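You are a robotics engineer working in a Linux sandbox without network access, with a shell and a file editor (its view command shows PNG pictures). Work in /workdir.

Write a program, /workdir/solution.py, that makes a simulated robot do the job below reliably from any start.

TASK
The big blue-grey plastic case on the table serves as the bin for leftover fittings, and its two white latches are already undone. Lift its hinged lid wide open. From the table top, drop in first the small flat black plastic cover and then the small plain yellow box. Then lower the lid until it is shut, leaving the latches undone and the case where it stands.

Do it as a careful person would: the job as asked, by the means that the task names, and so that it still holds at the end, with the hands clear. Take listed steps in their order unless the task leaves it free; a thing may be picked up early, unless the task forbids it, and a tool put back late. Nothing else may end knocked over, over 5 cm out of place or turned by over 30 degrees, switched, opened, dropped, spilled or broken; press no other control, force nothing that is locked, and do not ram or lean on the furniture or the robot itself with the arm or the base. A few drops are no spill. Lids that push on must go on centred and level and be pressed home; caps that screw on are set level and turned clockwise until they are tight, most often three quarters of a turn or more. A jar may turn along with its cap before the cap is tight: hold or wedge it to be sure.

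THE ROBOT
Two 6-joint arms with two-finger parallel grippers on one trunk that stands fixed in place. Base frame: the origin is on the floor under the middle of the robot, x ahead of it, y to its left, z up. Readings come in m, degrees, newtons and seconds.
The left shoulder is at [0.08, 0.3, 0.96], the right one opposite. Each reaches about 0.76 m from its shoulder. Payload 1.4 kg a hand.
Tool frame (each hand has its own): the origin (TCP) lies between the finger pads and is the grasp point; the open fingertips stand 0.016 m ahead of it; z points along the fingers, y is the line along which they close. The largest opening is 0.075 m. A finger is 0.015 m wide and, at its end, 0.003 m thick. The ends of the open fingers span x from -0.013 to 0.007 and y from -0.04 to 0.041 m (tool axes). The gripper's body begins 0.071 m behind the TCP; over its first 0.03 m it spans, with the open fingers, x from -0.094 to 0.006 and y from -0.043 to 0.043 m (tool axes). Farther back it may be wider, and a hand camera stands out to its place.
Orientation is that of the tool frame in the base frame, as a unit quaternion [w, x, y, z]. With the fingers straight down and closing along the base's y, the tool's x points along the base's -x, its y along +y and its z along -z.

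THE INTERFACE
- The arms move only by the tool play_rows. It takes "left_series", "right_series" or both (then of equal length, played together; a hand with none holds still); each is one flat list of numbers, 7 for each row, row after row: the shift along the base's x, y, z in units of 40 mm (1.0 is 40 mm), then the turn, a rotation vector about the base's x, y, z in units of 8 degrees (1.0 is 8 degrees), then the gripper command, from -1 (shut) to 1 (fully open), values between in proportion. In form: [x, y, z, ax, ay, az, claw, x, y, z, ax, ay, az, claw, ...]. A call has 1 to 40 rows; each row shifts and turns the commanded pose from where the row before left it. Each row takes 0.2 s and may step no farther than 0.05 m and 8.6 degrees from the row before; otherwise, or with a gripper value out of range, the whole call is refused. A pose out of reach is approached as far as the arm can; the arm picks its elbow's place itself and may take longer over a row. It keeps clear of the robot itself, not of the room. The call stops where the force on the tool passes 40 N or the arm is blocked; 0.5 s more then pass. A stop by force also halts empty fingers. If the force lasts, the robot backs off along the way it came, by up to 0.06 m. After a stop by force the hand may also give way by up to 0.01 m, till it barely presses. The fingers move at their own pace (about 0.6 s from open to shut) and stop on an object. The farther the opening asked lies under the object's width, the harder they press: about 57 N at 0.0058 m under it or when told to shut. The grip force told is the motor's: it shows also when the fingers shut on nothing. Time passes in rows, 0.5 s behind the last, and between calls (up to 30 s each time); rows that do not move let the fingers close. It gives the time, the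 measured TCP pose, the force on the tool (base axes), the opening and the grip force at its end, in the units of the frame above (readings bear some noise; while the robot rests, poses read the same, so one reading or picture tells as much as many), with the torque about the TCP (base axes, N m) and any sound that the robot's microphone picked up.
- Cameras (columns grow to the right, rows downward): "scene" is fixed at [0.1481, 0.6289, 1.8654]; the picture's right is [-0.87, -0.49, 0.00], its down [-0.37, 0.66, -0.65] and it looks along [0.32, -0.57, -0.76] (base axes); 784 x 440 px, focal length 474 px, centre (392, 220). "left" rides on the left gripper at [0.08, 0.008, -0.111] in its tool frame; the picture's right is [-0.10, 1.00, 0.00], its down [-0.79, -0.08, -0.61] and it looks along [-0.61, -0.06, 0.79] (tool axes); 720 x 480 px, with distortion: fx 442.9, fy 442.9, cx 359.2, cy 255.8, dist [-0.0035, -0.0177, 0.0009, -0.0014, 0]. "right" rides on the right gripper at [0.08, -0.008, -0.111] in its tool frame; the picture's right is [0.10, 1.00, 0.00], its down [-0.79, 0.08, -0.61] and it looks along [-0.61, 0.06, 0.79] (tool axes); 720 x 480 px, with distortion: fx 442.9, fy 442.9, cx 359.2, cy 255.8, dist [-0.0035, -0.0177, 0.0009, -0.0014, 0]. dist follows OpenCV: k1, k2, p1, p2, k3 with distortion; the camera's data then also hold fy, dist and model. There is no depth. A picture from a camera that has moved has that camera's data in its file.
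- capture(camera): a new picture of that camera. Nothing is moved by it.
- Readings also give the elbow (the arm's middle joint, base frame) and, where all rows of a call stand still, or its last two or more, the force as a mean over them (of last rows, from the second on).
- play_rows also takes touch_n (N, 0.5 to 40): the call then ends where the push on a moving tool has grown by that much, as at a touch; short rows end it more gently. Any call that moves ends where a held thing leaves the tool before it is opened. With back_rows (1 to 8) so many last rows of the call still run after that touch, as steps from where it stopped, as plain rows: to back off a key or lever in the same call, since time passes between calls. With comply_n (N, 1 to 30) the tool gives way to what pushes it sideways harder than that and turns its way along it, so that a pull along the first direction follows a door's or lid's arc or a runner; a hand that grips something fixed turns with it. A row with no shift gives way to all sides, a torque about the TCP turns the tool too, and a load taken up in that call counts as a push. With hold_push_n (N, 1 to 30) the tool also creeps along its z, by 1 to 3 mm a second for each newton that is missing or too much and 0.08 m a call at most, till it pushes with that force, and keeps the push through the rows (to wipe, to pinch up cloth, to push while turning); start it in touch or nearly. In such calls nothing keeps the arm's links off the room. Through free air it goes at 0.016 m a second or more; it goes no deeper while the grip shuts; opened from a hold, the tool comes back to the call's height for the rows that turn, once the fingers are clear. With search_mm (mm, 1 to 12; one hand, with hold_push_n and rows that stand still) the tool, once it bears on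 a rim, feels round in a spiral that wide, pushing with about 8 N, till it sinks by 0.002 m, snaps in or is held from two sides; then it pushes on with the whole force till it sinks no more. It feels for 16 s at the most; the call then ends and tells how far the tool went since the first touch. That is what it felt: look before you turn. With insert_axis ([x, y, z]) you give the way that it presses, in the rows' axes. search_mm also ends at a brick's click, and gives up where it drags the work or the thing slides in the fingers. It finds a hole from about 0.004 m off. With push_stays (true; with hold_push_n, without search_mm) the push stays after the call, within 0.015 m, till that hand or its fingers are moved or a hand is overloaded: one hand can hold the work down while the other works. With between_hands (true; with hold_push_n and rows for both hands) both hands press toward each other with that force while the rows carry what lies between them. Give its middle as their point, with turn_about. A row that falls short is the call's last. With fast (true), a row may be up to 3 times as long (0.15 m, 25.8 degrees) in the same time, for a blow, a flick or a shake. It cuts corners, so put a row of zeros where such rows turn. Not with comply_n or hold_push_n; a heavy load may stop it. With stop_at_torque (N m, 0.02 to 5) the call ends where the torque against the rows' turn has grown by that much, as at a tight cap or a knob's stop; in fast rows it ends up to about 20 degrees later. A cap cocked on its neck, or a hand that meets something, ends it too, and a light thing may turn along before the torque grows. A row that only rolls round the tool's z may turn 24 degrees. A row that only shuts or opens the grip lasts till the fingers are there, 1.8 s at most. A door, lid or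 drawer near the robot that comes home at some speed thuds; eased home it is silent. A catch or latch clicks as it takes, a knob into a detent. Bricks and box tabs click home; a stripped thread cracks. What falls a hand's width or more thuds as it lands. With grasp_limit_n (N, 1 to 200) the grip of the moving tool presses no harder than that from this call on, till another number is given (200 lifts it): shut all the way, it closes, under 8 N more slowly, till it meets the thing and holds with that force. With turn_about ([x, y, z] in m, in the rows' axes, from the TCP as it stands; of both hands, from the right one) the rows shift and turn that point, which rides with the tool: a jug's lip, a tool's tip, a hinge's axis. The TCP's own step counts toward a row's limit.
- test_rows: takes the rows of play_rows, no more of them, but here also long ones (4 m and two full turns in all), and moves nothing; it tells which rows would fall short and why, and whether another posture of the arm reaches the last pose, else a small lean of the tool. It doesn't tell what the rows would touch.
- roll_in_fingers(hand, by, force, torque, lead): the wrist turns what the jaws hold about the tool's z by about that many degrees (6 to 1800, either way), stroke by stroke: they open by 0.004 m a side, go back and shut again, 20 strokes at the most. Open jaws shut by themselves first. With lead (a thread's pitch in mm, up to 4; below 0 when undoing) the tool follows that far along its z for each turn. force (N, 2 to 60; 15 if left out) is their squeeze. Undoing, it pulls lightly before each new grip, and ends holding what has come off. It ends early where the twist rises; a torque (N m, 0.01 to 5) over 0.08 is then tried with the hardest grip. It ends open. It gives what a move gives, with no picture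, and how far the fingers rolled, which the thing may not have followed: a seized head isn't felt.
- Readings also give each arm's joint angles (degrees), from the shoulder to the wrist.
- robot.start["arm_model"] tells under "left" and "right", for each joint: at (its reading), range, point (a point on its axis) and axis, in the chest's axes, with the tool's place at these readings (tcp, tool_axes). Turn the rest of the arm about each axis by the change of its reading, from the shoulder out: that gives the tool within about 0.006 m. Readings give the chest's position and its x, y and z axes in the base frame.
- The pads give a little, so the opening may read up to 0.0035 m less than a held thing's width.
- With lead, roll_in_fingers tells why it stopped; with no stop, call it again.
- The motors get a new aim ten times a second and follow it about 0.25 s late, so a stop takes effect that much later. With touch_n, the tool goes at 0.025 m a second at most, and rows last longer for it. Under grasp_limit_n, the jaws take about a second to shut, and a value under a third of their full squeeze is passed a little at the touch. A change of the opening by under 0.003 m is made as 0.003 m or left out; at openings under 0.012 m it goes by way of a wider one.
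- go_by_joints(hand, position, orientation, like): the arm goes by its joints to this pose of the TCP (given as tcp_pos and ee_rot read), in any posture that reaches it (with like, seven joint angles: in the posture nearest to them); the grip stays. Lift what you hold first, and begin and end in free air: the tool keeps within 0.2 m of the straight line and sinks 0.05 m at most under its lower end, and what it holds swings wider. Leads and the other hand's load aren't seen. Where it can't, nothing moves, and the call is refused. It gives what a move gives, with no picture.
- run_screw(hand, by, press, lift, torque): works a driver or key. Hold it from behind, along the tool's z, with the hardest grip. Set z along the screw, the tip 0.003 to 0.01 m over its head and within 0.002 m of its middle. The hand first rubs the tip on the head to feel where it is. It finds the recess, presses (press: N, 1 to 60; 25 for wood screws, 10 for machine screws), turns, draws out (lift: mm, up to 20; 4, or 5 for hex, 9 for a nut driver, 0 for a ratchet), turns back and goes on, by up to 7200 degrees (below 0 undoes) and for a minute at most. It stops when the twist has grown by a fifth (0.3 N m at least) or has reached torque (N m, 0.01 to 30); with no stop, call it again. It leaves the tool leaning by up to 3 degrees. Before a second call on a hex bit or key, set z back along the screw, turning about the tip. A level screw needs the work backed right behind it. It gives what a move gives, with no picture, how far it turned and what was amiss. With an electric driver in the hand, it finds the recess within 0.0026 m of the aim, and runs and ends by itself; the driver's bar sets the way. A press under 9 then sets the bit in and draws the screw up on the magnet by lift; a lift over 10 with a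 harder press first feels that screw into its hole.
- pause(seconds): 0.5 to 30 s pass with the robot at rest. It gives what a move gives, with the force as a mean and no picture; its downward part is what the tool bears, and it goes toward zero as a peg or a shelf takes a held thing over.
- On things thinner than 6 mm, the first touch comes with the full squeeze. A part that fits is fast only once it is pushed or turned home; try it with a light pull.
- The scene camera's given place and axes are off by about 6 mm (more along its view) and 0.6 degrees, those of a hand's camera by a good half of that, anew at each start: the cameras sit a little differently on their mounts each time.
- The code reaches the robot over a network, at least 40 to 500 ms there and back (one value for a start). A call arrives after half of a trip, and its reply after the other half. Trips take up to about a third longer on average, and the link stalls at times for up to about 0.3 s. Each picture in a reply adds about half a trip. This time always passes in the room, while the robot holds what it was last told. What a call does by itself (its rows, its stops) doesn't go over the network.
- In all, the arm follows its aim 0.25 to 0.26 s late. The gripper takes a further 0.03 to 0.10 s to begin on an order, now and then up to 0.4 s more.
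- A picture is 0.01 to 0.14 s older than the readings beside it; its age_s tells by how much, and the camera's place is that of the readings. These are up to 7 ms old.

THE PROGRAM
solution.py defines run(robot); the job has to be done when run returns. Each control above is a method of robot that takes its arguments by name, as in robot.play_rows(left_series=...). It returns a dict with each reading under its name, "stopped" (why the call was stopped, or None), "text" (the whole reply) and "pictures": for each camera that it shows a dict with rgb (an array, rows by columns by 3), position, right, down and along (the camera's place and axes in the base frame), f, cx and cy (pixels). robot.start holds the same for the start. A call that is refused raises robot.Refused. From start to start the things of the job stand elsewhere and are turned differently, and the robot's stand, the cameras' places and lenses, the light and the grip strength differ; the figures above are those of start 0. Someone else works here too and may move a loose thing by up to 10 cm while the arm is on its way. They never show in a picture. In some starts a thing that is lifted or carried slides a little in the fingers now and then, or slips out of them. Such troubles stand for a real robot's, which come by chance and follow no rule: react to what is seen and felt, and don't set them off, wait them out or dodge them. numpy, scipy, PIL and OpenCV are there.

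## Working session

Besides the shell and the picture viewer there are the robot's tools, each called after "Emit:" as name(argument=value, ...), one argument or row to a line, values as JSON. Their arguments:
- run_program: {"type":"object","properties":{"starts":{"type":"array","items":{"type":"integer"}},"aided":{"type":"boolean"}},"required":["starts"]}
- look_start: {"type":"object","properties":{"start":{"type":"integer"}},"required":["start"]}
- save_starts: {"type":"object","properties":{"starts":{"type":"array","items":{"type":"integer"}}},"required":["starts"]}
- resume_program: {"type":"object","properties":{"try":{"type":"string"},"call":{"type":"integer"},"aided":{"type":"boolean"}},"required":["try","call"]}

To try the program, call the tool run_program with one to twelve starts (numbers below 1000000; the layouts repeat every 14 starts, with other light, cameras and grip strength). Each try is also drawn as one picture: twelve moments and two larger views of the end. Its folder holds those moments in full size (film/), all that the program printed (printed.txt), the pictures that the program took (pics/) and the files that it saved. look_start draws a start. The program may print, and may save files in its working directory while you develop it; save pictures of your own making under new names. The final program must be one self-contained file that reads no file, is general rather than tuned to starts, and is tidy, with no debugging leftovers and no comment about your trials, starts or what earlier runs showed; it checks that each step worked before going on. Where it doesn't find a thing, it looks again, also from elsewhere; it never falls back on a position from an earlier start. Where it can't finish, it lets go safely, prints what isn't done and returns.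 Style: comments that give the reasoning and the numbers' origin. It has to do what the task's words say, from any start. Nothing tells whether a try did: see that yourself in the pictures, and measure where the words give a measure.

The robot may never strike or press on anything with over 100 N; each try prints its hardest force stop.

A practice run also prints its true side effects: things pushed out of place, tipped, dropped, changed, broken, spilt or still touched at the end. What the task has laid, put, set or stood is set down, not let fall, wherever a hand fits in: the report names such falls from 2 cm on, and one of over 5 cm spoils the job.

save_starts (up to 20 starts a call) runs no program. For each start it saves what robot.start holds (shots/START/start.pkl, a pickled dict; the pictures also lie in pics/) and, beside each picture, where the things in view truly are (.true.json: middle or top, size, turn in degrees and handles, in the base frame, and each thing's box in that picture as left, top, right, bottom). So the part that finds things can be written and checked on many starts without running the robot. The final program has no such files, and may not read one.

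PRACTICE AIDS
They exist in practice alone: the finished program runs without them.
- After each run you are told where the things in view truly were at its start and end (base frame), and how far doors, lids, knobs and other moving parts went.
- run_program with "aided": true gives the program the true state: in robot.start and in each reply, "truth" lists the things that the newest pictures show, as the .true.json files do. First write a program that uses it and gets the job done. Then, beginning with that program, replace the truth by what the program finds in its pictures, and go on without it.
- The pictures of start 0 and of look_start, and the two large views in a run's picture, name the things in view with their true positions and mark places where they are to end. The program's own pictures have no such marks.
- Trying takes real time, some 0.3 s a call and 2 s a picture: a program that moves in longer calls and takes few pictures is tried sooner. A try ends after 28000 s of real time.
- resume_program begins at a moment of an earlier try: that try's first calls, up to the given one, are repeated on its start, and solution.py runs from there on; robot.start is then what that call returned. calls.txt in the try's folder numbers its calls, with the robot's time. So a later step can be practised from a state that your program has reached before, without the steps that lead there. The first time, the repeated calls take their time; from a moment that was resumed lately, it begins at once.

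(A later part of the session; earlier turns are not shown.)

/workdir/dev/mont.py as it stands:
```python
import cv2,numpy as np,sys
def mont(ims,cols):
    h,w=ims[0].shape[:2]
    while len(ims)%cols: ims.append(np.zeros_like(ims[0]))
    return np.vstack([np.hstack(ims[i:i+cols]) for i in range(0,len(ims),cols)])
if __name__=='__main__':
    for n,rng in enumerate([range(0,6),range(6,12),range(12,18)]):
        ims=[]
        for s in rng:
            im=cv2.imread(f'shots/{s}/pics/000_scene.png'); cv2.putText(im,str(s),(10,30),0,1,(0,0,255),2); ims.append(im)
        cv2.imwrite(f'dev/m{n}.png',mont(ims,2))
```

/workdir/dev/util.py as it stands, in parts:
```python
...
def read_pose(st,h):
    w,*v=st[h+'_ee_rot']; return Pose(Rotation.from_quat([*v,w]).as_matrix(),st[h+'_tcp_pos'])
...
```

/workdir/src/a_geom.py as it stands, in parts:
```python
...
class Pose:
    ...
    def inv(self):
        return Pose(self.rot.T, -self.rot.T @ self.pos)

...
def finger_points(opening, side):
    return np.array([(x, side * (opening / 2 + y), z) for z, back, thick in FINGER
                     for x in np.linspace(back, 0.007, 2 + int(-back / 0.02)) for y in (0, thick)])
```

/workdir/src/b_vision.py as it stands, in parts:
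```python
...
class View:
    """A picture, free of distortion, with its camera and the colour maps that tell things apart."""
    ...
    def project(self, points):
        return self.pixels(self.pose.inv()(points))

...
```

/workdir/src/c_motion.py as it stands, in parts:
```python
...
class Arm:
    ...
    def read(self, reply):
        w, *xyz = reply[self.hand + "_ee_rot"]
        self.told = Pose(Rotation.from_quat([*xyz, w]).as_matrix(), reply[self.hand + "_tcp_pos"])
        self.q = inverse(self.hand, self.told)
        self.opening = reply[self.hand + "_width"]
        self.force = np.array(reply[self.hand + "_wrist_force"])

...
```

```bash
cd /workdir && cat src/b_vision.py
```

```text
# ---------------------------------------------------------------- pictures

class View:
    """A picture, free of distortion, with its camera and the colour maps that tell things apart."""

    def __init__(self, picture):
        axes = np.array([picture["right"], picture["down"], picture["along"]]).T
        self.pose = Pose(Rotation.from_matrix(axes).as_matrix(), picture["position"])
        self.focal = np.array([picture["f"], picture.get("fy", picture["f"])])
        self.centre = np.array([picture["cx"], picture["cy"]]) - 0.5
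        rgb = np.asarray(picture["rgb"])
        if "dist" in picture:
            lens = np.r_[np.c_[np.diag(self.focal), self.centre], [Z]]
            maps = cv2.initUndistortRectifyMap(lens, np.array(picture["dist"], float), None, lens,
                                               rgb.shape[1::-1], cv2.CV_32FC1)
            rgb = cv2.remap(rgb, *maps, cv2.INTER_LINEAR, borderMode=cv2.BORDER_REPLICATE)
        self.rgb = rgb
        self.free = np.ones(rgb.shape[:2], np.float32)
        soft = cv2.GaussianBlur(rgb.astype(np.float32), (0, 0), 0.8) + 12
        red, green, blue = np.log(soft).transpose(2, 0, 1)
        tint = blue - red
        grey = (abs(tint) < 0.2) & (green > np.median(green))
        tint -= np.median(tint[grey]) if grey.any() else 0
        self.maps = {"blue": np.clip(tint, -0.12, 0.3) / 0.25,
                     "yellow": np.clip(np.minimum(red, green) - blue - 0.2, 0, 0.8) / 0.8,
                     "black": -np.maximum(np.maximum(red, green), blue) / 0.6}

    def pixels(self, in_camera):
        return in_camera[..., :2] / np.maximum(in_camera[..., 2:], 1e-3) * self.focal + self.centre

    def project(self, points):
        return self.pixels(self.pose.inv()(points))

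    def hide(self, points, border=6):
        hull = cv2.convexHull(np.clip(self.project(points), -5e3, 5e3).astype(np.int32))
        cv2.fillConvexPoly(self.free, hull, 0)
        cv2.polylines(self.free, [hull], True, 0, 2 * border)


def sample(image, pixels):
    rows = pixels.reshape(-1, pixels.shape[-2], 2).astype(np.float32)
    return cv2.remap(image, rows, None, cv2.INTER_LINEAR).reshape(pixels.shape[:-1])


def ray_depths(boxes, eye, targets):
    """For each box, how far along each ray (1 is at its target) the ray enters it."""
    depths = []
    for b in boxes:
        start, way = b.pose.inv()(eye), (targets - eye) @ b.pose.rot + 1e-12
        half = b.half - 0.3 * b.radius
        ends = np.array([(-half - start) / way, (half - start) / way])
        enter, leave = ends.min(0).max(-1), ends.max(0).min(-1)
        depths.append(np.where((0 < enter) & (enter < leave), enter, np.inf))
    return np.array(depths)


def outline(boxes, eye, spacing):
    """Points on the visible borders of the marked boxes, and the way to the marked side."""
    points, normals, owners = [], [], []
    for index, b in enumerate(boxes):
        seen_from, core = b.pose.inv()(eye), b.half - b.radius
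        for along, signs in itertools.product(range(3), itertools.product((-1, 1), repeat=2)):
            across = [(along + 1) % 3, (along + 2) % 3]
            facing = signs * seen_from[across] > b.half[across]
            count = int(2 * core[along] / spacing + 0.5)
            if facing.sum() != 1 or not count:
                continue
            edge = np.zeros((count, 3))
            edge[:, along] = np.linspace(-1, 1, 2 * count + 1)[1::2] * core[along]
            edge[:, across] = signs * core[across]
            out = np.cross(edge[0] - seen_from, np.eye(3)[along])
            out *= np.sign(out[across] @ signs) / np.linalg.norm(out)
            points += list(b.pose(edge + b.radius * out))
            normals += [b.pose.rot @ out] * count
            owners += [index] * count
    points, normals, owners = np.array(points), np.array(normals), np.array(owners)
    marked = np.array([b.marked for b in boxes] + [False])
    inner, outer = (np.r_[ray_depths(boxes, eye, points + side * normals), [np.full(len(points), 1e9)]]
                    for side in (-0.002, 0.002))
    keep = (inner.argmin(0) == owners) & (marked[outer.argmin(0)] != marked[owners]) & (outer.min(0) > 0.9)
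    return points[keep], (normals * np.where(marked[owners], -1, 1)[:, None])[keep]


def projected_outline(view, boxes, pose, spacing):
    points, inward = outline(boxes, pose.inv()(view.pose.pos), spacing)
    ahead = (view.pose.inv() @ pose)(points)[:, 2] > 0.03
    points, inward = points[ahead], inward[ahead]
    pixels = view.project(pose(points))
    inward = view.project(pose(points + 1e-3 * inward)) - pixels
    return points, pixels, inward / (np.linalg.norm(inward, axis=1, keepdims=True) + 1e-9)


Fit = namedtuple("Fit", "pose matches share weight")
NUDGES = np.diag([1e-4] * 3 + [1e-2] * 3)


def refine(view, colour, boxes, pose, expected, spread, spacing):
    """Pull the outline onto the picture's edges by Gauss-Newton steps, in a narrowing band."""
    for band in (12, 9, 7, 5, 3, 3):
        points, pixels, inward = projected_outline(view, boxes, pose, spacing)
        if len(points) < 8:
            return Fit(pose, 0, 0, None)
        offsets = np.arange(-band - 2, band + 2.1, 0.5)
        lines = pixels[:, None] + offsets[:, None] * inward[:, None]
        sideways = inward[:, None, ::-1] * (1.5, -1.5)
        profile = np.mean([sample(view.maps[colour], lines + k * sideways) for k in (-1, 0, 1)], 0)
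        free = sample(view.free, lines) > 0.99
        free = free[:, 8:] & free[:, :-8]
        rise, offsets = (profile[:, 8:] - profile[:, :-8]) * free, offsets[4:-4]
        peak = offsets[(rise * (1 - 0.3 * (offsets / band) ** 2)).argmax(1)]
        rise *= abs(offsets - peak[:, None]) <= 2
        strength = rise.max(1)
        crest = np.maximum(rise - 0.7 * strength[:, None], 1e-9)
        miss = crest @ offsets / crest.sum(1)
        slopes = np.array([((view.project(pose.moved(n)(points)) - pixels) * inward).sum(1) / n.sum()
                           for n in NUDGES]).T
        step, pull = np.zeros(6), np.linalg.inv(spread)
        for _ in range(4):
            trust = np.clip((strength - 0.08) / 0.25, 0, 1) / 2.5**2
            trust /= (1 + ((miss - slopes @ step) / (0.4 * band)) ** 2) ** 2
            weight = slopes.T * trust @ slopes
            step = np.linalg.solve(weight + pull, slopes.T @ (trust * miss) + pull @ pose.step_to(expected))
        pose = pose.moved(step)
    seen = free[:, len(offsets) // 2]
    matches = int((seen & (strength > 0.15) & (abs(miss - slopes @ step) < 2)).sum())
    view.debug = (pixels[seen], ((strength > 0.15) & (abs(miss - slopes @ step) < 2))[seen])
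    return Fit(pose, matches, matches / max(seen.sum(), 1), weight)


def fit_outline(view, colour, boxes, expected, spread, tries=5):
    """The pose near `expected` (covariance `spread`) in which the boxes best explain the picture."""
    spacing = 7 * np.linalg.norm(expected.pos - view.pose.pos) / view.focal[0]
    spacing = min(spacing, max(b.half.max() for b in boxes) / 8)
    points, _, inward = projected_outline(view, boxes, expected, 2 * spacing)
    starts = [expected]
    if len(points) and tries:
        steps = np.random.default_rng(0).multivariate_normal(np.zeros(6), 1.5 * spread, 4000)
        rots = Rotation.from_rotvec(steps[:, 3:], degrees=True).as_matrix() @ expected.rot
        pixels = view.project(points @ rots.transpose(0, 2, 1) + (expected.pos + steps[:, :3])[:, None])
        soft = cv2.GaussianBlur(view.maps[colour], (0, 0), 3)
        inside, outside = pixels + 7 * inward, pixels - 7 * inward
        free = sample(view.free, inside) * sample(view.free, outside) > 0.99
        score = (np.minimum(sample(soft, inside) - sample(soft, outside), 1) * free).sum(1)
        for _ in range(tries):
            best = score.argmax()
            starts.append(expected.moved(steps[best]))
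            score[np.linalg.norm(pixels - pixels[best], axis=2).mean(1) < 8] = -np.inf
    fits = [refine(view, colour, boxes, start, expected, spread, spacing) for start in starts]
    best = max(fits, key=lambda fit: fit.matches)
    return refine(view, colour, boxes, best.pose, expected, spread, spacing)


GRID = 0.005
GRID_X, GRID_Y = np.arange(0.15, 1.0, GRID), np.arange(-0.55, 0.65, GRID)


def from_above(view, colour, height):
    """A colour map as it would look from straight above if all of it lay at this height."""
    points = np.stack([*np.meshgrid(GRID_X, GRID_Y), np.full((len(GRID_Y), len(GRID_X)), height)], -1)
    pixels = view.project(points)
    return points, sample(view.maps[colour], pixels), sample(view.free, pixels) > 0.99


def rectangle(half, yaw, grow, reach):
    cells = np.arange(-round(reach / GRID), round(reach / GRID) + 1) * GRID
    points = turn(Z, -yaw)(np.stack([*np.meshgrid(cells, cells), np.zeros((len(cells),) * 2)], -1))
    return (abs(points[..., :2]) <= np.array(half) + grow).all(-1).astype(np.float32)


def spot_case(view):
    """A first guess of the case's pose: the blue patch most like its lid."""
    points, blue, free = from_above(view, "blue", TABLE + 0.1)
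    blue = np.where(free, np.clip(2 * blue - 1, -1, 1), 0).astype(np.float32)
    guesses = []
    for yaw in range(0, 180, 5):
        lid, around = (rectangle((0.195, 0.145), yaw, grow, 0.3) for grow in (0, 0.04))
        score = cv2.filter2D(blue, -1, 2 * lid - around, borderType=cv2.BORDER_CONSTANT)
        middle = points.reshape(-1, 3)[score.argmax()] * (1, 1, 0) + TABLE * Z
        faces_robot = turn(Z, yaw)(Y) @ (middle - BASES["right"]) > 0
        guesses.append((score.max(), shift(middle) @ turn(Z, yaw if faces_robot else yaw - 180)))
    return max(guesses, key=lambda guess: guess[0])[1]


# ---------------------------------------------------------------- what is where

class Estimate:
    """A Kalman filter over the case's place and the errors of the arms and cameras."""

    CASE = slice(0, 3)
    MOUNT = {"scene": slice(3, 9), "left": slice(9, 15), "right": slice(15, 21)}
    JOINTS = {"left": slice(21, 27), "right": slice(27, 33)}

    def __init__(self):
        hand_camera = [0.003] * 3 + [0.35] * 3
        self.sigma = np.array([0.025, 0.025, 4] + [0.006] * 3 + [0.6] * 3 + hand_camera * 2
                              + [1, 1.5, 1.5, 2.5, 2.5, 2.5] * 2)
        self.state, self.spread = np.zeros(33), np.diag(self.sigma**2)

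    def restart_case(self, pose):
        self.state[self.CASE] = *pose.pos[:2], np.degrees(np.arctan2(pose.rot[1, 0], pose.rot[0, 0]))
        self.spread[self.CASE] = self.spread[:, self.CASE] = 0
        self.spread[self.CASE, self.CASE] = np.diag(self.sigma[self.CASE] ** 2)

    def case(self, state=None):
        x, y, yaw = (self.state if state is None else state)[self.CASE]
        return shift(x, y, TABLE) @ turn(Z, yaw)

    def offsets(self, hand):
        return self.state[self.JOINTS[hand]]

    def camera(self, name, told, q, state):
        pose = told @ Pose().moved(state[self.MOUNT[name]])
        if name in self.JOINTS:
            pose = forward(name, q + state[self.JOINTS[name]]) @ forward(name, q).inv() @ pose
        return pose

    def update(self, name, view, q, boxes):
        """Fit the case in a fresh view, learn from it, and leave the view with its true pose."""
        told, case = view.pose, self.case()
        view.pose = self.camera(name, told, q, self.state)
        if name in self.JOINTS:
            self.spread[self.JOINTS[name], self.JOINTS[name]] += 0.2**2 * np.eye(6)
        self.spread[self.CASE, self.CASE] += np.diag([0.0005, 0.0005, 0.1]) ** 2

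        def apparent(state):
            return case.step_to(view.pose @ self.camera(name, told, q, state).inv() @ self.case(state))

        slopes = np.array([apparent(self.state + n) / n.sum() for n in np.diag(self.sigma / 100)]).T
        spread = slopes @ self.spread @ slopes.T + np.diag([0.001] * 3 + [0.15] * 3) ** 2
        fit = fit_outline(view, "blue", boxes, case, spread)
        if fit.matches >= 40 and fit.share >= 0.5:
            gain = self.spread @ slopes.T @ np.linalg.inv(spread)
            left = np.linalg.inv(np.linalg.inv(spread) + fit.weight)
            self.state += gain @ case.step_to(fit.pose)
            self.spread -= gain @ (spread - left) @ gain.T
            view.pose = self.camera(name, told, q, self.state)
        return fit
```

```bash
cd /workdir && cat src/c_motion.py src/exp.py dev/devhooks.py dev/mk.sh dev/util.py dev/tab.py
```

```text
# ---------------------------------------------------------------- moving

def hand_points(opening):
    """Points on the surface of fingers, gripper body and camera, in the tool's axes."""
    body = itertools.product(np.linspace(-0.094, 0.006, 5), (-0.045, 0, 0.045), (-0.071, -0.1))
    camera = np.array([0.08, 0, -0.111]) + 0.02 * np.r_[np.eye(3), -np.eye(3), [(-1.5, 0, 0), (-3, 0, 0)]]
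    return np.vstack([finger_points(opening, -1), finger_points(opening, 1), list(body), camera])


def clearance(hand, q, opening, obstacles, load=None):
    """The least distance of the arm, and of the points it carries, from the obstacles."""
    tool = forward(hand, q)
    surface = hand_points(opening) if load is None else np.vstack([hand_points(opening), load])
    joints = np.vstack([arm_points(hand, q), tool((-0.044, 0, -0.12))])
    links = np.linspace(joints[:-1], joints[1:], 6).reshape(-1, 3)
    radii = np.r_[np.zeros(len(surface)), np.full(len(links), 0.045)]
    return (distances(obstacles, np.vstack([tool(surface), links])) - radii).min()


def between(start, end):
    """Joint angles on the way from start to end, 3 degrees apart at most."""
    return np.linspace(start, end, int(abs(end - start).max() / 3) + 2)[1:]


def straight(start, end):
    """Poses on the straight way from start to end, 1 cm and 3 degrees apart at most."""
    step = start.step_to(end)
    count = int(max(np.linalg.norm(step[:3]) / 0.01, np.linalg.norm(step[3:]) / 3)) + 1
    return [start.moved(step * (i + 1) / count) for i in range(count)]


class Arm:
    def __init__(self, robot, estimate, hand):
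        self.robot, self.estimate, self.hand = robot, estimate, hand
        self.read(robot.start)
        self.aim = self.told
        self.grip = OPENING

    def read(self, reply):
        w, *xyz = reply[self.hand + "_ee_rot"]
        self.told = Pose(Rotation.from_quat([*xyz, w]).as_matrix(), reply[self.hand + "_tcp_pos"])
        self.q = inverse(self.hand, self.told)
        self.opening = reply[self.hand + "_width"]
        self.force = np.array(reply[self.hand + "_wrist_force"])

    def angles(self):
        return self.q + self.estimate.offsets(self.hand)

    def pose(self):
        return forward(self.hand, self.angles())

    def play(self, aims, pace=0.03, rest=0, **options):
        """Send the motors through these joint angles, `pace` metres a row; False if stopped."""
        steps = []
        for q in aims:
            aim = forward(self.hand, q)
            steps.append(self.aim.step_to(aim))
            self.aim = aim
        claw = 2 * self.grip / OPENING - 1
        rows = []
        for step in steps:
            count = int(max(np.linalg.norm(step[:3]) / pace, np.linalg.norm(step[3:]) / min(8, 400 * pace))) + 1
            rows += [[*step[:3] / count / 0.04, *step[3:] / count / 8, claw]] * count
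        rows += [[0, 0, 0, 0, 0, 0, claw]] * rest
        for first in range(0, len(rows), 40):
            series = [float(number) for row in rows[first:first + 40] for number in row]
            reply = self.robot.play_rows(**{self.hand + "_series": series}, **options)
            q0 = self.q
            self.read(reply)
            if first + 40 >= len(rows): LAG.append((self.hand, q0, inverse(self.hand, self.aim), self.q, self.force, np.array(reply[self.hand + "_torque"])))
            if reply["stopped"] or "out of reach" in reply["text"]:
                note("STOP", reply["stopped"], [l for l in reply["text"].split("\n") if "reach" in l])
                self.aim = self.told
                return False
        return True

    def follow(self, path, **options):
        offsets = self.estimate.offsets(self.hand)
        return self.play([q - offsets for q in path], **options)

    def settle(self, goal, tolerance=0.0015, tries=4):
        for _ in range(tries):
            error = goal - self.angles()
            if np.linalg.norm(self.pose().pos - forward(self.hand, goal).pos) < tolerance:
                break
            q0 = self.q
            self.play([inverse(self.hand, self.aim) + error])
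            note("   settle", error, self.q - q0, np.round(1e3 * (self.pose().pos - forward(self.hand, goal).pos), 1))

    def slide(self, goal, **options):
        path = [inverse(self.hand, pose) for pose in straight(self.pose(), goal)]
        if min(map(joint_room, path)) < -3:
            raise Trouble(f"the {self.hand} arm cannot reach where it has to")
        return self.follow(path, **options)

    def swing(self, goal):
        q = inverse(self.hand, goal)
        if joint_room(q) < -3:
            raise Trouble(f"the {self.hand} arm cannot reach {goal.pos} {q}")
        return self.follow(between(self.angles(), q))
class Job:
    def __init__(s,robot):
        s.robot=robot; s.est=Estimate(); s.arms={h:Arm(robot,s.est,h) for h in BASES}; s.n=0
    def look(s,name,lid=0,tag=''):
        rep=s.robot.capture(camera=name); truths(rep); v=View(rep['pictures'][name]); q=None
        if name!='scene':
            a=s.arms[name]; q=a.q
            for side in(-1,1): v.hide(a.told(finger_points(a.opening,side)))
            v.hide(a.told(list(itertools.product((-.09,.009),(-.065,.065),(-.06,-.085)))))
            before=s.est.case().inv()@a.pose()
        elif s.n==0: s.est.restart_case(spot_case(v))
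        f=s.est.update(name,v,q,case_body()+case_lid(lid))
        s.n+=1; cv2.imwrite(f'v{s.n:02d}_{name}.png',draw(v))
        note('LOOK',s.n,name,tag,f.matches,round(f.share,2),'' if q is None else mm(before.step_to(s.est.case().inv()@a.pose())),'lid',lidnow())
        return v
def hook(angle,v,z,u=-.015,pitch=14):
    tip=lid_pose(angle)((u,v,z))
    return shift(tip)@pointing(85,90-pitch,90)@shift(.001,OPENING/2,-.016)

def cage(angle,depth=.03,r=.22,z=.114):
    return lid_pose(angle)@shift(-.1965+depth,.148-r,z)@pointing(5,90,90)
def ang_of(p):
    d=p-HINGE; return np.degrees(np.arctan2(d[2],-d[1]))
def run(robot):
    j=Job(robot); L,R=j.arms['left'],j.arms['right']; C=j.est.case
    def peek(cam='scene'):
        rep=robot.capture(camera=cam); truths(rep); return lidnow()
    for a in (L,R): a.slide(shift(0,0,.10)@a.pose())
    L.swing(shift(.2,.42,1.12)@pointing(10,45,0))
    j.look('scene')
    R.swing(C()@shift(.03,-.42,.19)@pointing(80,25,0)); j.look('right',tag='over')
    L.swing(C()@shift(-.26,-.05,.22)@pointing(0,40,0)); j.look('left')
    L.swing(C()@cage(24,-.05)); j.look('left')
    R.swing(C()@hook(0,-.25,.16)); R.slide(C()@hook(0,-.23,.115)); j.look('right')
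    R.slide(C()@hook(0,-.185,.103)); j.look('right')
    g=C()@hook(0,-.151,.098); R.slide(g,pace=.01); R.settle(inverse('right',g))
    prev=0
    for ang in (3,6,9,12,20,29):
        R.follow([inverse('right',C()@hook(a,-.153,.106)) for a in np.linspace(prev,ang,2+(ang-prev)//2)[1:]],pace=.01); prev=ang
        note('ang',ang,'F',R.force,'tip ang',ang_of((C().inv()@R.pose())((0,-.0375,.016)))-1.5,peek() if ang>8 else '')
    peek('left')
    L.slide(C()@cage(24),pace=.015); peek('left')
    L.grip=.045; L.play([],rest=3)
    prev=24
    for ang in (30,38):
        L.follow([inverse('left',C()@cage(a)) for a in np.linspace(prev,ang,2+(ang-prev)//2)[1:]],pace=.01); prev=ang
        note('L ang',ang,'F',L.force,'hand ang',ang_of((C().inv()@L.pose()).pos)-3.4,peek())
    R.slide(C()@hook(24,-.16,.095)); R.slide(C()@hook(24,-.23,.095)); note('R out',peek(),L.force,ang_of((C().inv()@L.pose()).pos)-3.4)
    for ang in (50,65,80,95,104,110):
        L.follow([inverse('left',C()@cage(a)) for a in np.linspace(prev,ang,2+(ang-prev)//2)[1:]],pace=.015); prev=ang
        note('L ang',ang,'F',L.force,'hand ang',ang_of((C().inv()@L.pose()).pos)-3.4,peek(),mm((C()@cage(ang)).step_to(L.pose())))
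    L.follow([inverse('left',C()@cage(a)) for a in (106,103,100)]); L.grip=OPENING; L.play([],rest=2)
    L.slide(C()@cage(100,-.06)); note(peek('left'))
    R.swing(C()@shift(0,-.22,.24)@pointing(85,40,0)); peek('right'); peek()
    R.swing(C()@shift(.03,-.42,.19)@pointing(80,25,0)); peek('right')
    pickle.dump(LAG,open('lag.pkl','wb'))
import pickle
np.set_printoptions(precision=1,suppress=True,linewidth=170)
LAG=[]; SHOTS=[]; TRUTH={}
_log=open('log.txt','w')
def note(*a): print(*a,file=_log,flush=True)
def mm(d): return np.r_[d[:3]*1e3,d[3:]]
def draw(view):
    im=view.rgb[...,::-1].copy(); im[view.free==0]=im[view.free==0]//4*3+np.array([0,0,20],np.uint8)
    for uv,g in zip(*getattr(view,'debug',([],[]))): cv2.circle(im,(int(round(uv[0])),int(round(uv[1]))),1,(0,255,0) if g else (0,0,255),-1)
    return im
def truths(rep):
    for t in rep.get('truth') or []: TRUTH[t['name']]=t
def lidnow(): return TRUTH.get('hinge case lid',{}).get('now')
cd /workdir; cat src/a_geom.py src/b_vision.py src/c_motion.py dev/devhooks.py src/${1:-exp}.py > solution.py; python3 -c "import ast;ast.parse(open('solution.py').read())"
import pickle,json,time,glob,sys
sys.path.insert(0,"/workdir/dev")
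for f in ('a_geom','b_vision'): exec(open(f'/workdir/src/{f}.py').read())
np.set_printoptions(precision=1,suppress=True,linewidth=170)
def read_pose(st,h):
    w,*v=st[h+'_ee_rot']; return Pose(Rotation.from_quat([*v,w]).as_matrix(),st[h+'_tcp_pos'])
def mkview(e):
    v=View(e['pic']); h=e['cam']; q=None
    if h!='scene':
        T=read_pose(e['state'],h); q=inverse(h,T)
        for s in(-1,1): v.hide(T(finger_points(e['state'][h+'_width'],s)))
        v.hide(T(list(itertools.product((-.09,.009),(-.065,.065),(-.06,-.085)))))
    return v,q
def draw(view):
    im=view.rgb[...,::-1].copy(); im[view.free==0]=im[view.free==0]//2+np.array([0,0,40],np.uint8)
    for uv,g in zip(*getattr(view,'debug',([],[]))): cv2.circle(im,(int(round(uv[0])),int(round(uv[1]))),1,(0,255,0) if g else (0,0,255),-1)
    return im
def true_case(t):
    c=t['hinge case']; return shift(*c['centre'][:2],TABLE)@turn(Z,c['yaw'])
def mm(d): return np.r_[d[:3]*1e3,d[3:]]
import json,pickle,numpy as np,glob,sys
def truth(s):
    T={}
    for c in ['left','right','scene']:
        for t in json.load(open(f'shots/{s}/pics/000_{c}.true.json'))['things']: T[t['name']]=t
    return T
if __name__=='__main__':
  for s in range(20):
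    T=truth(s); d=pickle.load(open(f'shots/{s}/start.pkl','rb'))
    g=lambda n,k: T.get(n,{}).get(k)
    print(s,'case',g('hinge case','centre'),g('hinge case','yaw'),g('hinge case','size'),'h',g('hinge case lid','handles'),'cov',g('stay cover','centre'),g('stay cover','yaw'),'box',g('bit box','centre'),g('bit box','yaw'),g('bit box','size'))
    print('    L',d['left_tcp_pos'],'R',d['right_tcp_pos'],'chest',d['chest position'],'cam',d['pictures']['scene']['position'],d['pictures']['scene']['f'], 'drawer',g('socket parts drawer','centre'),g('socket parts drawer','axis'), 'tape',g('insulating tape','centre'))
```

View /workdir/start0/pics/000_scene.png

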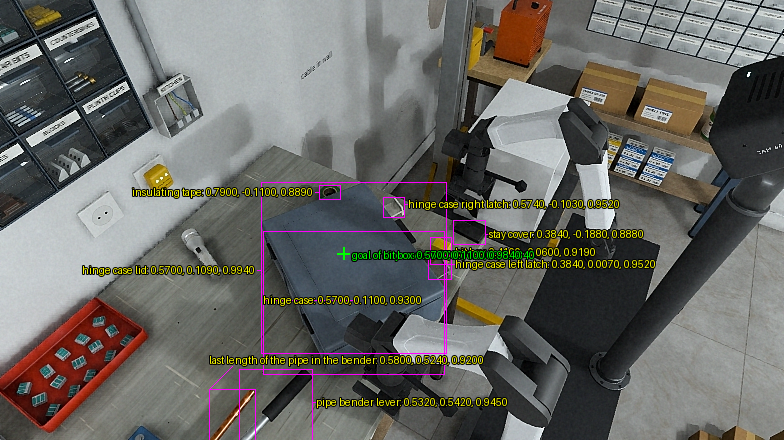

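```bash
cd /workdir && rm -f dev/fit_*.png dev/m?.png; python3 dev/tab.py | cut -c1-260 | grep -v "^ " | head -14; ls runs/005_start10 runs/005_start10/pics; cat runs/005_start10/log.txt
```

```text
0 case [0.57, 0.11, 0.93] -30.0 [0.39, 0.29, 0.1] h [[0.492, -0.025, 0.993]] cov [0.384, -0.188, 0.888] 175.0 box [0.41, -0.06, 0.919] -180.0 [0.042, 0.03, 0.078]
1 case [0.57, 0.16, 0.93] -30.0 [0.39, 0.29, 0.1] h [[0.492, 0.025, 0.993]] cov [0.373, -0.121, 0.888] 72.0 box [0.41, -0.01, 0.919] -180.0 [0.042, 0.03, 0.078]
2 case [0.57, 0.16, 0.93] -30.0 [0.39, 0.29, 0.1] h [[0.492, 0.025, 0.993]] cov [0.396, -0.116, 0.888] 12.0 box [0.41, -0.01, 0.919] -180.0 [0.042, 0.03, 0.078]
3 case [0.62, 0.16, 0.93] -30.0 [0.39, 0.29, 0.1] h [[0.542, 0.025, 0.993]] cov [0.471, -0.137, 0.888] 161.0 box [0.46, -0.01, 0.919] -180.0 [0.042, 0.03, 0.078]
4 case [0.57, 0.11, 0.93] -30.0 [0.39, 0.29, 0.1] h [[0.492, -0.025, 0.993]] cov [0.404, -0.172, 0.888] -165.0 box [0.41, -0.06, 0.919] -180.0 [0.042, 0.03, 0.078]
5 case [0.57, 0.11, 0.93] -30.0 [0.39, 0.29, 0.1] h [[0.492, -0.025, 0.993]] cov [0.553, -0.163, 0.888] -30.0 box [0.41, -0.06, 0.919] -180.0 [0.042, 0.03, 0.078]
6 case [0.57, 0.16, 0.93] -30.0 [0.39, 0.29, 0.1] h [[0.492, 0.025, 0.993]] cov [0.488, -0.119, 0.888] -14.0 box [0.41, -0.01, 0.919] -180.0 [0.042, 0.03, 0.078]
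7 case [0.57, 0.16, 0.93] -30.0 [0.39, 0.29, 0.1] h [[0.492, 0.025, 0.993]] cov [0.503, -0.121, 0.888] 116.0 box [0.41, -0.01, 0.919] -180.0 [0.042, 0.03, 0.078]
8 case [0.57, 0.16, 0.93] -30.0 [0.39, 0.29, 0.1] h [[0.492, 0.025, 0.993]] cov [0.453, -0.125, 0.888] 15.0 box [0.41, -0.01, 0.919] -180.0 [0.042, 0.03, 0.078]
9 case [0.57, 0.16, 0.93] -30.0 [0.39, 0.29, 0.1] h [[0.492, 0.025, 0.993]] cov [0.496, -0.117, 0.888] -162.0 box [0.41, -0.01, 0.919] -180.0 [0.042, 0.03, 0.078]
10 case [0.57, 0.21, 0.93] -30.0 [0.39, 0.29, 0.1] h [[0.492, 0.075, 0.993]] cov [0.481, -0.072, 0.888] 144.0 box [0.41, 0.04, 0.919] -180.0 [0.042, 0.03, 0.078]
11 case [0.57, 0.16, 0.93] -30.0 [0.39, 0.29, 0.1] h [[0.492, 0.025, 0.993]] cov [0.396, -0.117, 0.888] 13.0 box [0.41, -0.01, 0.919] -180.0 [0.042, 0.03, 0.078]
12 case [0.57, 0.16, 0.93] -30.0 [0.39, 0.29, 0.1] h [[0.492, 0.025, 0.993]] cov [0.432, -0.131, 0.888] -17.0 box [0.41, -0.01, 0.919] -180.0 [0.042, 0.03, 0.078]
13 case [0.57, 0.11, 0.93] -30.0 [0.39, 0.29, 0.1] h [[0.492, -0.025, 0.993]] cov [0.407, -0.181, 0.888] -144.0 box [0.41, -0.06, 0.919] -180.0 [0.042, 0.03, 0.078]
runs/005_start10:
calls.txt
film
film.png
log.txt
pics
printed.txt
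solution.py
v01_scene.png
v02_right.png
v03_left.png
v04_left.png
v05_right.png
v06_right.png

runs/005_start10/pics:
000_left.json
000_left.png
000_right.json
000_right.png
000_scene.json
000_scene.png
005_scene.json
005_scene.png
007_right.json
007_right.png
010_left.json
010_left.png
013_left.json
013_left.png
017_right.json
017_right.png
019_right.json
019_right.png
028_scene.json
028_scene.png
030_scene.json
030_scene.png
032_scene.json
032_scene.png
034_scene.json
034_scene.png
035_left.json
035_left.png
037_left.json
037_left.png
041_scene.json
041_scene.png
043_scene.json
043_scene.png
046_scene.json
046_scene.png
048_scene.json
048_scene.png
050_scene.json
050_scene.png
052_scene.json
052_scene.png
054_scene.json
054_scene.png
056_scene.json
056_scene.png
058_scene.json
058_scene.png
063_left.json
063_left.png
LOOK 1 scene  97 1.0  lid -0.0
LOOK 2 right over 130 0.93 [-7.7 18.1 -3.2 -0.1  3.  -3.9] lid -0.0
LOOK 3 left  109 0.86 [-10.    5.8   7.2   1.9  -1.1   1.4] lid -0.0
LOOK 4 left  69 0.88 [-3.2 -0.6 -4.6 -0.8  0.2 -0.5] lid -0.0
LOOK 5 right  147 0.89 [ 1.5  5.7  1.4 -0.5  0.  -0. ] lid -0.0
LOOK 6 right  139 0.79 [-0.2  0.9 -0.2 -0.1 -0.1  0.1] lid -0.0
   settle [ 0.4  0.7 -0.4  0.1 -0.7  0.6] [ 0.6  0.8 -0.3  0.1 -1.2  1. ] [ 0.1  0.5 -2.7]
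   settle [-0.2 -0.2 -0.1 -0.1  0.5 -0.4] [-0.1 -0.1 -0.1 -0.1  0.3 -0.3] [ 0.1  0.3 -1.3]
ang 3 F [ 0.6 -0.5 -2.6] tip ang -0.1677522533958451 
ang 6 F [ 0.1  0.1 -4.8] tip ang 0.09333160418194808 
ang 9 F [-1.2 -1.4 -4.9] tip ang 0.8355819037427503 0.8
ang 12 F [ 2.6  0.1 -4.9] tip ang 3.080313740538399 2.9
ang 20 F [-6.7 -6.6 -5.4] tip ang 14.577642017597984 14.4
ang 29 F [-7.8 -7.3 -4.6] tip ang 24.436839194029773 24.4
L ang 30 F [-3.1 -1.6 -3.8] hand ang 26.77915450495406 24.7
L ang 38 F [-2.1  0.3 -0.8] hand ang 33.35446143457783 32.1
R out 32.2 [-2.1  0.3 -0.8] 33.35446143457783
L ang 50 F [-3.7 -2.6 -4.4] hand ang 46.515671240780684 45.4 [ -3.9  -6.4 -11.8  -0.2   1.5  -1.6]
L ang 65 F [-4.2 -4.6 -3.8] hand ang 63.19605372935168 62.2 [-1.1 -4.9 -6.2 -0.   0.8 -1.3]
L ang 80 F [-4.7 -4.2 -4.5] hand ang 78.62112817877635 78.1 [-1.  -5.1 -2.7 -0.1  0.3 -0.7]
L ang 95 F [-5.4 -5.6 -4.9] hand ang 94.18657126899022 93.9 [-0.4 -3.3  0.6  0.1 -0.4 -0.3]
L ang 104 F [-10.3  -9.9  -6.2] hand ang 100.1513453728728 100.0 [ -4.1 -13.4   6.1   0.2  -0.5  -2.5]
L ang 110 F [ -9.8 -10.9  -5.4] hand ang 104.321563563298 100.0 [ -3.3 -18.9  14.9   1.3  -2.1  -3.4]
100.0
```

```bash
cd /workdir && cat dev/show.py && python3 dev/show.py 2 1 runs/005_start10/pics/007_right.png runs/005_start10/pics/058_scene.png runs/005_start10/pics/063_left.png runs/005_start10/pics/010_left.png; python3 - <<'E'
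import pickle
d=pickle.load(open('/workdir/runs/003_start7/log.pkl','rb'))
for e in d: print(e.get('tag'),e['cam'],list(e.keys()))
print(d[1]['truth'] if 'truth' in d[1] else '')
E
```

```text
import cv2,sys,numpy as np
sys.path.insert(0,'/workdir/dev')
from mont import mont
# show.py cols scale files...
cols=int(sys.argv[1]); sc=float(sys.argv[2]); ims=[]
for f in sys.argv[3:]:
    im=cv2.imread(f); c=np.zeros((480,784,3),np.uint8)
    if im.shape[0]>480 or im.shape[1]>784:
        k=min(480/im.shape[0],784/im.shape[1]); im=cv2.resize(im,None,fx=k,fy=k,interpolation=cv2.INTER_AREA)
    c[:im.shape[0],:im.shape[1]]=im[:480,:784]
    c=cv2.resize(c,None,fx=sc,fy=sc,interpolation=cv2.INTER_AREA if sc<1 else cv2.INTER_CUBIC)
    cv2.putText(c,'/'.join(f.split('/')[-3:]).replace('/pics','').replace('/film',''),(4,14),0,0.45,(0,255,255),1); ims.append(c)
cv2.imwrite('/workdir/dev/z.png',mont(ims,cols))
s scene ['cam', 'tag', 'pic', 'state', 'truth']
over right ['cam', 'tag', 'pic', 'state', 'truth']
front right ['cam', 'tag', 'pic', 'state', 'truth']
hook9 right ['cam', 'tag', 'pic', 'state', 'truth']
hook4 right ['cam', 'tag', 'pic', 'state', 'truth']
s scene ['cam', 'tag', 'pic', 'state', 'truth']
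hook9 right ['cam', 'tag', 'pic', 'state', 'truth']
hook4 right ['cam', 'tag', 'pic', 'state', 'truth']
over right ['cam', 'tag', 'pic', 'state', 'truth']
side left ['cam', 'tag', 'pic', 'state', 'truth']
top left ['cam', 'tag', 'pic', 'state', 'truth']
box left ['cam', 'tag', 'pic', 'state', 'truth']
cage left ['cam', 'tag', 'pic', 'state', 'truth']
s scene ['cam', 'tag', 'pic', 'state', 'truth']
{'hinge case lid': {'name': 'hinge case lid', 'centre': [0.57, 0.159, 0.994], 'handles': [[0.492, 0.025, 0.993]], 'moves': 'turns', 'axis': [-0.87, 0.5, 0.0], 'pivot': [0.644, 0.288, 0.981], 'now': -0.0, 'shut_open': [0.0, 100.0]}, 'stay cover': {'name': 'stay cover', 'centre': [0.503, -0.121, 0.888], 'size': [0.08, 0.04, 0.016], 'yaw': 116.0, 'tilt': 0, 'foot_top_z': [0.88, 0.896]}, 'hinge case': {'name': 'hinge case', 'centre': [0.57, 0.16, 0.93], 'size': [0.39, 0.29, 0.1], 'yaw': -30.0, 'tilt': 0, 'foot_top_z': [0.88, 0.98]}, 'bit box': {'name': 'bit box', 'centre': [0.41, -0.01, 0.919], 'size': [0.042, 0.03, 0.078], 'yaw': -180.0, 'tilt': 0, 'foot_top_z': [0.88, 0.958]}, 'hinge case right latch': {'name': 'hinge case right latch', 'centre': [0.574, -0.053, 0.952], 'handles': [[0.565, -0.068, 0.945]], 'moves': 'turns', 'axis': [0.87, -0.5, 0.0], 'pivot': [0.594, -0.019, 0.954], 'now': 80.0, 'shut_open': [0.0, 80.0]}, 'pipe bender lever': {'name': 'pipe bender lever', 'centre': [0.532, 0.592, 0.945], 'handles': [[0.505, 0.475, 0.945]], 'moves': 'turns', 'axis': [0.0, 0.0, 1.0], 'pivot': [0.64, 0.74, 0.94], 'now': 0.0, 'shut_open': [0.0, 100.0]}, 'hinge case left latch': {'name': 'hinge case left latch', 'centre': [0.384, 0.057, 0.952], 'handles': [[0.375, 0.042, 0.945]], 'moves': 'turns', 'axis': [0.87, -0.5, 0.0], 'pivot': [0.403, 0.091, 0.954], 'now': 80.0, 'shut_open': [0.0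, 80.0]}, 'socket parts drawer': {'name': 'socket parts drawer', 'centre': [0.524, 0.157, 0.749], 'handles': [[0.338, 0.157, 0.752]], 'moves': 'slides', 'axis': [-1.0, 0.0, 0.0], 'now': 0.0, 'shut_open': [0.0, 0.372]}, 'last length of the pipe in the bender': {'name': 'last length of the pipe in the bender', 'centre': [0.58, 0.574, 0.92], 'moves': 'turns', 'axis': [0.0, 0.0, 1.0], 'pivot': [0.58, 0.646, 0.92], 'now': 0.0, 'shut_open': [0.0, 30.0]}, 'breakers drawer': {'name': 'breakers drawer', 'centre': [0.524, 0.612, 0.749], 'handles': [[0.338, 0.612, 0.752]], 'moves': 'slides', 'axis': [-1.0, 0.0, 0.0], 'now': 0.0, 'shut_open': [0.0, 0.372]}, 'fourth length of the pipe in the bender': {'name': 'fourth length of the pipe in the bender', 'centre': [0.58, 0.658, 0.92], 'moves': 'turns', 'axis': [0.0, 0.0, 1.0], 'pivot': [0.58, 0.669, 0.92], 'now': 0.0, 'shut_open': [0.0, 23.0]}, 'small wall unit': {'name': 'small wall unit', 'centre': [0.41, -0.68, 0.725], 'size': [0.4, 0.3, 0.36], 'yaw': -90.0, 'tilt': 0, 'foot_top_z': [0.545, 0.905]}, 'third length of the pipe in the bender': {'name': 'third length of the pipe in the bender', 'centre': [0.58, 0.681, 0.92], 'moves': 'turns', 'axis': [0.0, 0.0, 1.0], 'pivot': [0.58, 0.693, 0.92], 'now': 0.0, 'shut_open': [0.0, 23.0]}, 'pipe bender roller': {'name': 'pipe bender roller', 'centre': [0.556, 0.71, 0.92], 'moves': 'turns', 'axis': [0.0, 0.0, 1.0], 'pivot': [0.556, 0.71, 0.92], 'now': 0.0, 'shut_open': [0.0, 360.0]}}
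```

View /workdir/dev/z.png

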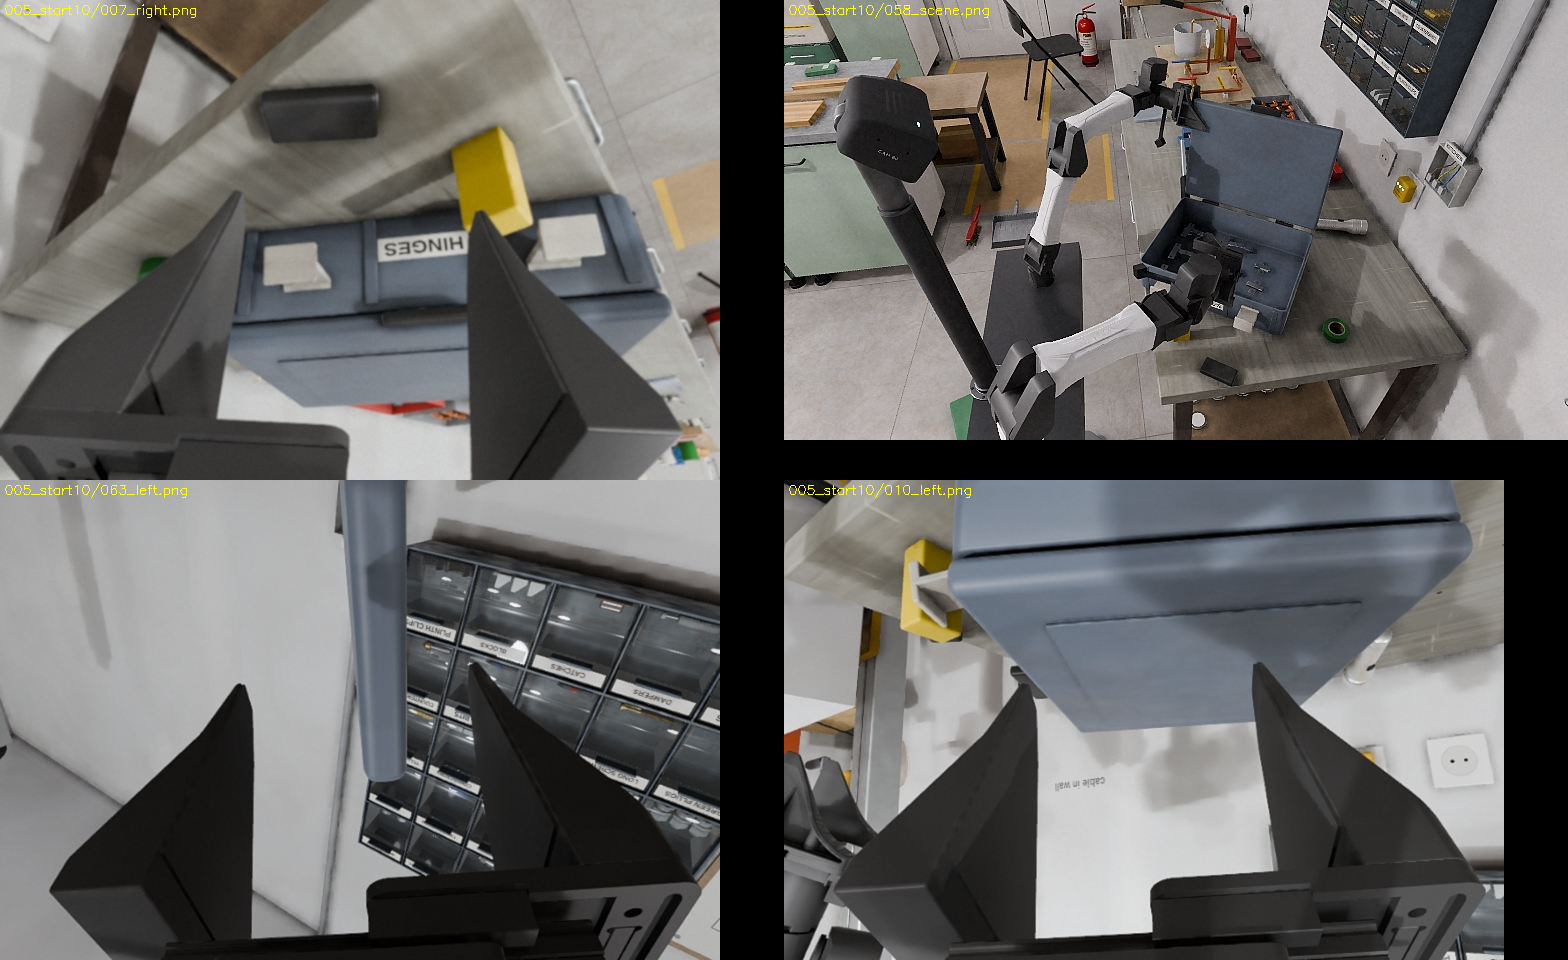

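```bash
cd /workdir && cat > dev/tips.py <<'E'
exec(open('/workdir/dev/util.py').read())
tiles=[]
for s in range(20):
    d=pickle.load(open(f'shots/{s}/start.pkl','rb'))
    for h in('left','right'):
        v=View(d['pictures'][h]); T=read_pose(d,h)
        row=[]
        for side in(-1,1):
            p=v.project(T(np.array([[0.003,side*d[h+'_width']/2,.016],[-0.009,side*d[h+'_width']/2,.016]])))
            c=np.round(p[0]).astype(int)
            im=cv2.resize(v.rgb[c[1]-30:c[1]+50,c[0]-35:c[0]+35,::-1],None,fx=2,fy=2,interpolation=cv2.INTER_CUBIC)
            for k in p: cv2.circle(im,tuple(np.round((k-c+(35,30))*2).astype(int)),2,(0,0,255),-1)
            row.append(im)
        tiles.append(np.hstack(row))
rows=[np.hstack(tiles[i:i+6]) for i in range(0,36,6)]
cv2.imwrite('dev/z.png',np.vstack(rows))
E
python3 dev/tips.py
```

```text
(no output)
```

View /workdir/dev/z.png

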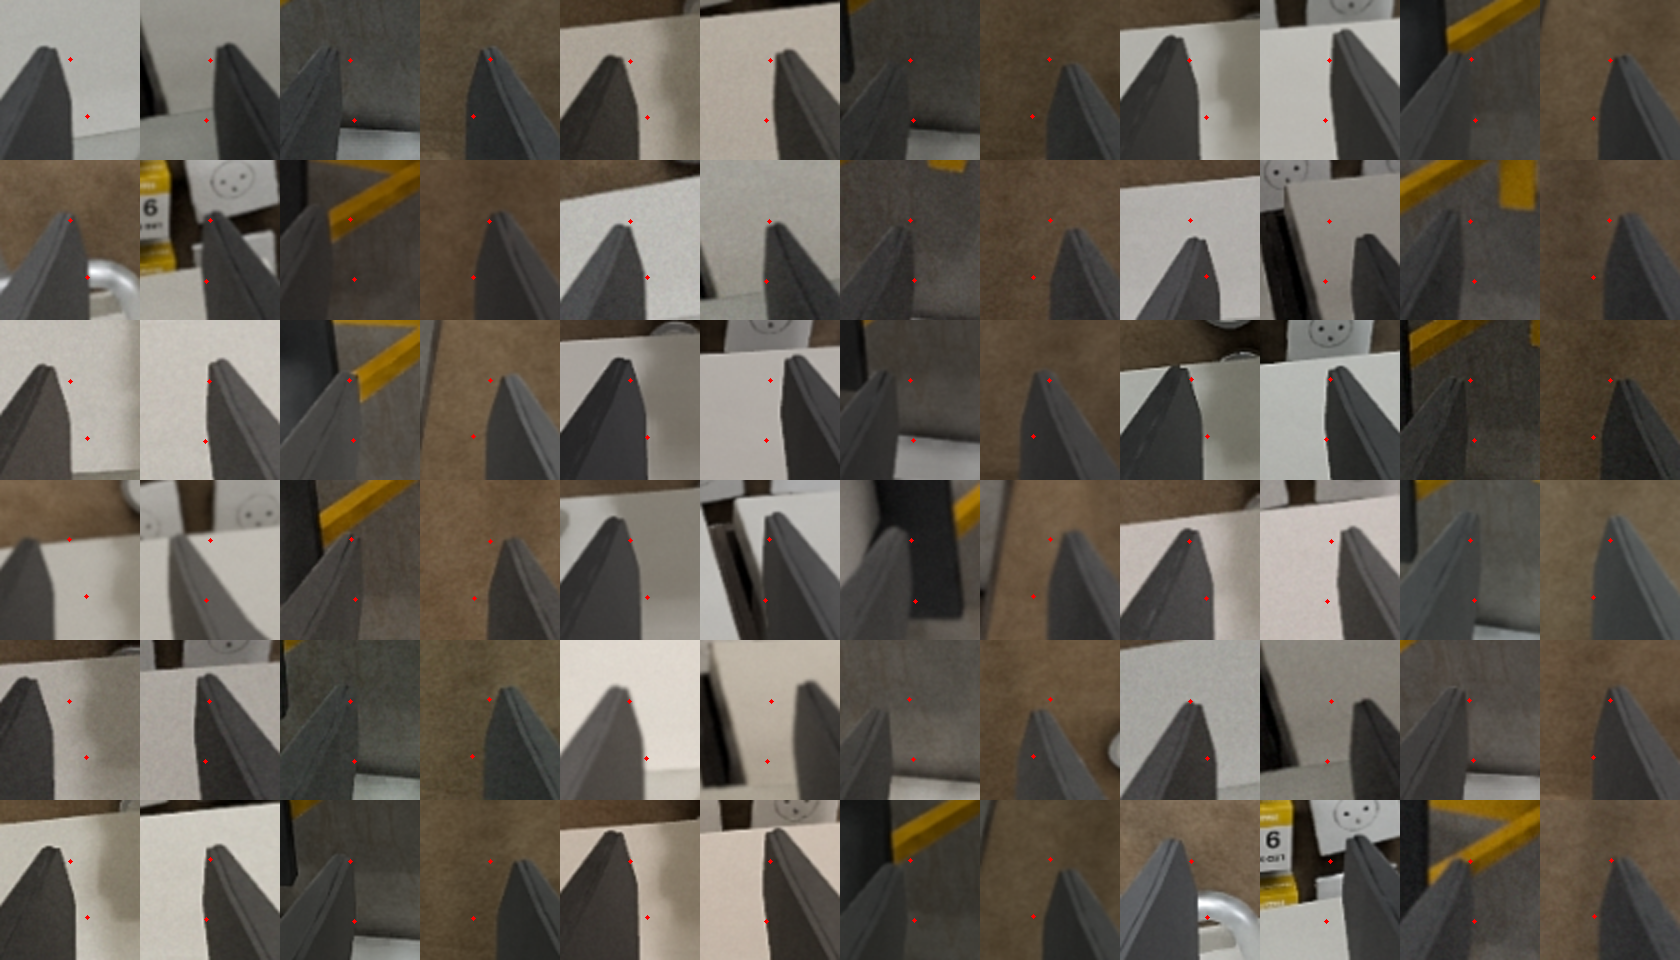

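```bash
cd /workdir && cat > dev/tips2.py <<'E'
exec(open('/workdir/dev/util.py').read())
# warp every picture onto the plane of each finger's inner face, in tool coords (x,z), 0.1mm/px
import scipy.optimize as so
ims=[];V=[]
for s in range(20):
    d=pickle.load(open(f'shots/{s}/start.pkl','rb'))
    for h in('left','right'):
        v=View(d['pictures'][h]); T=read_pose(d,h); V.append((s,h,v,T,d[h+'_width']))
s,h,v,T,w=V[0]
im=cv2.resize(v.rgb[150:420,120:600,::-1],None,fx=3,fy=3,interpolation=cv2.INTER_CUBIC)
for x in range(120,600,20): cv2.putText(im,str(x),((x-120)*3,12),0,.4,(0,0,255)); cv2.line(im,((x-120)*3,14),((x-120)*3,22),(0,0,255))
for y in range(160,420,20): cv2.putText(im,str(y),(0,(y-150)*3),0,.4,(0,0,255)); cv2.line(im,(28,(y-150)*3),(40,(y-150)*3),(0,0,255))
for side in(-1,1):
    for p in v.project(T(finger_points(w,side))): cv2.circle(im,tuple(np.round((p-(120,150))*3).astype(int)),3,(0,0,255),-1)
cv2.imwrite('dev/z.png',im); print(w,(T.inv()@v.pose).pos*1e3)
E
python3 dev/tips2.py
```

```text
0.0749 [  81.1    7.9 -111.2]
```

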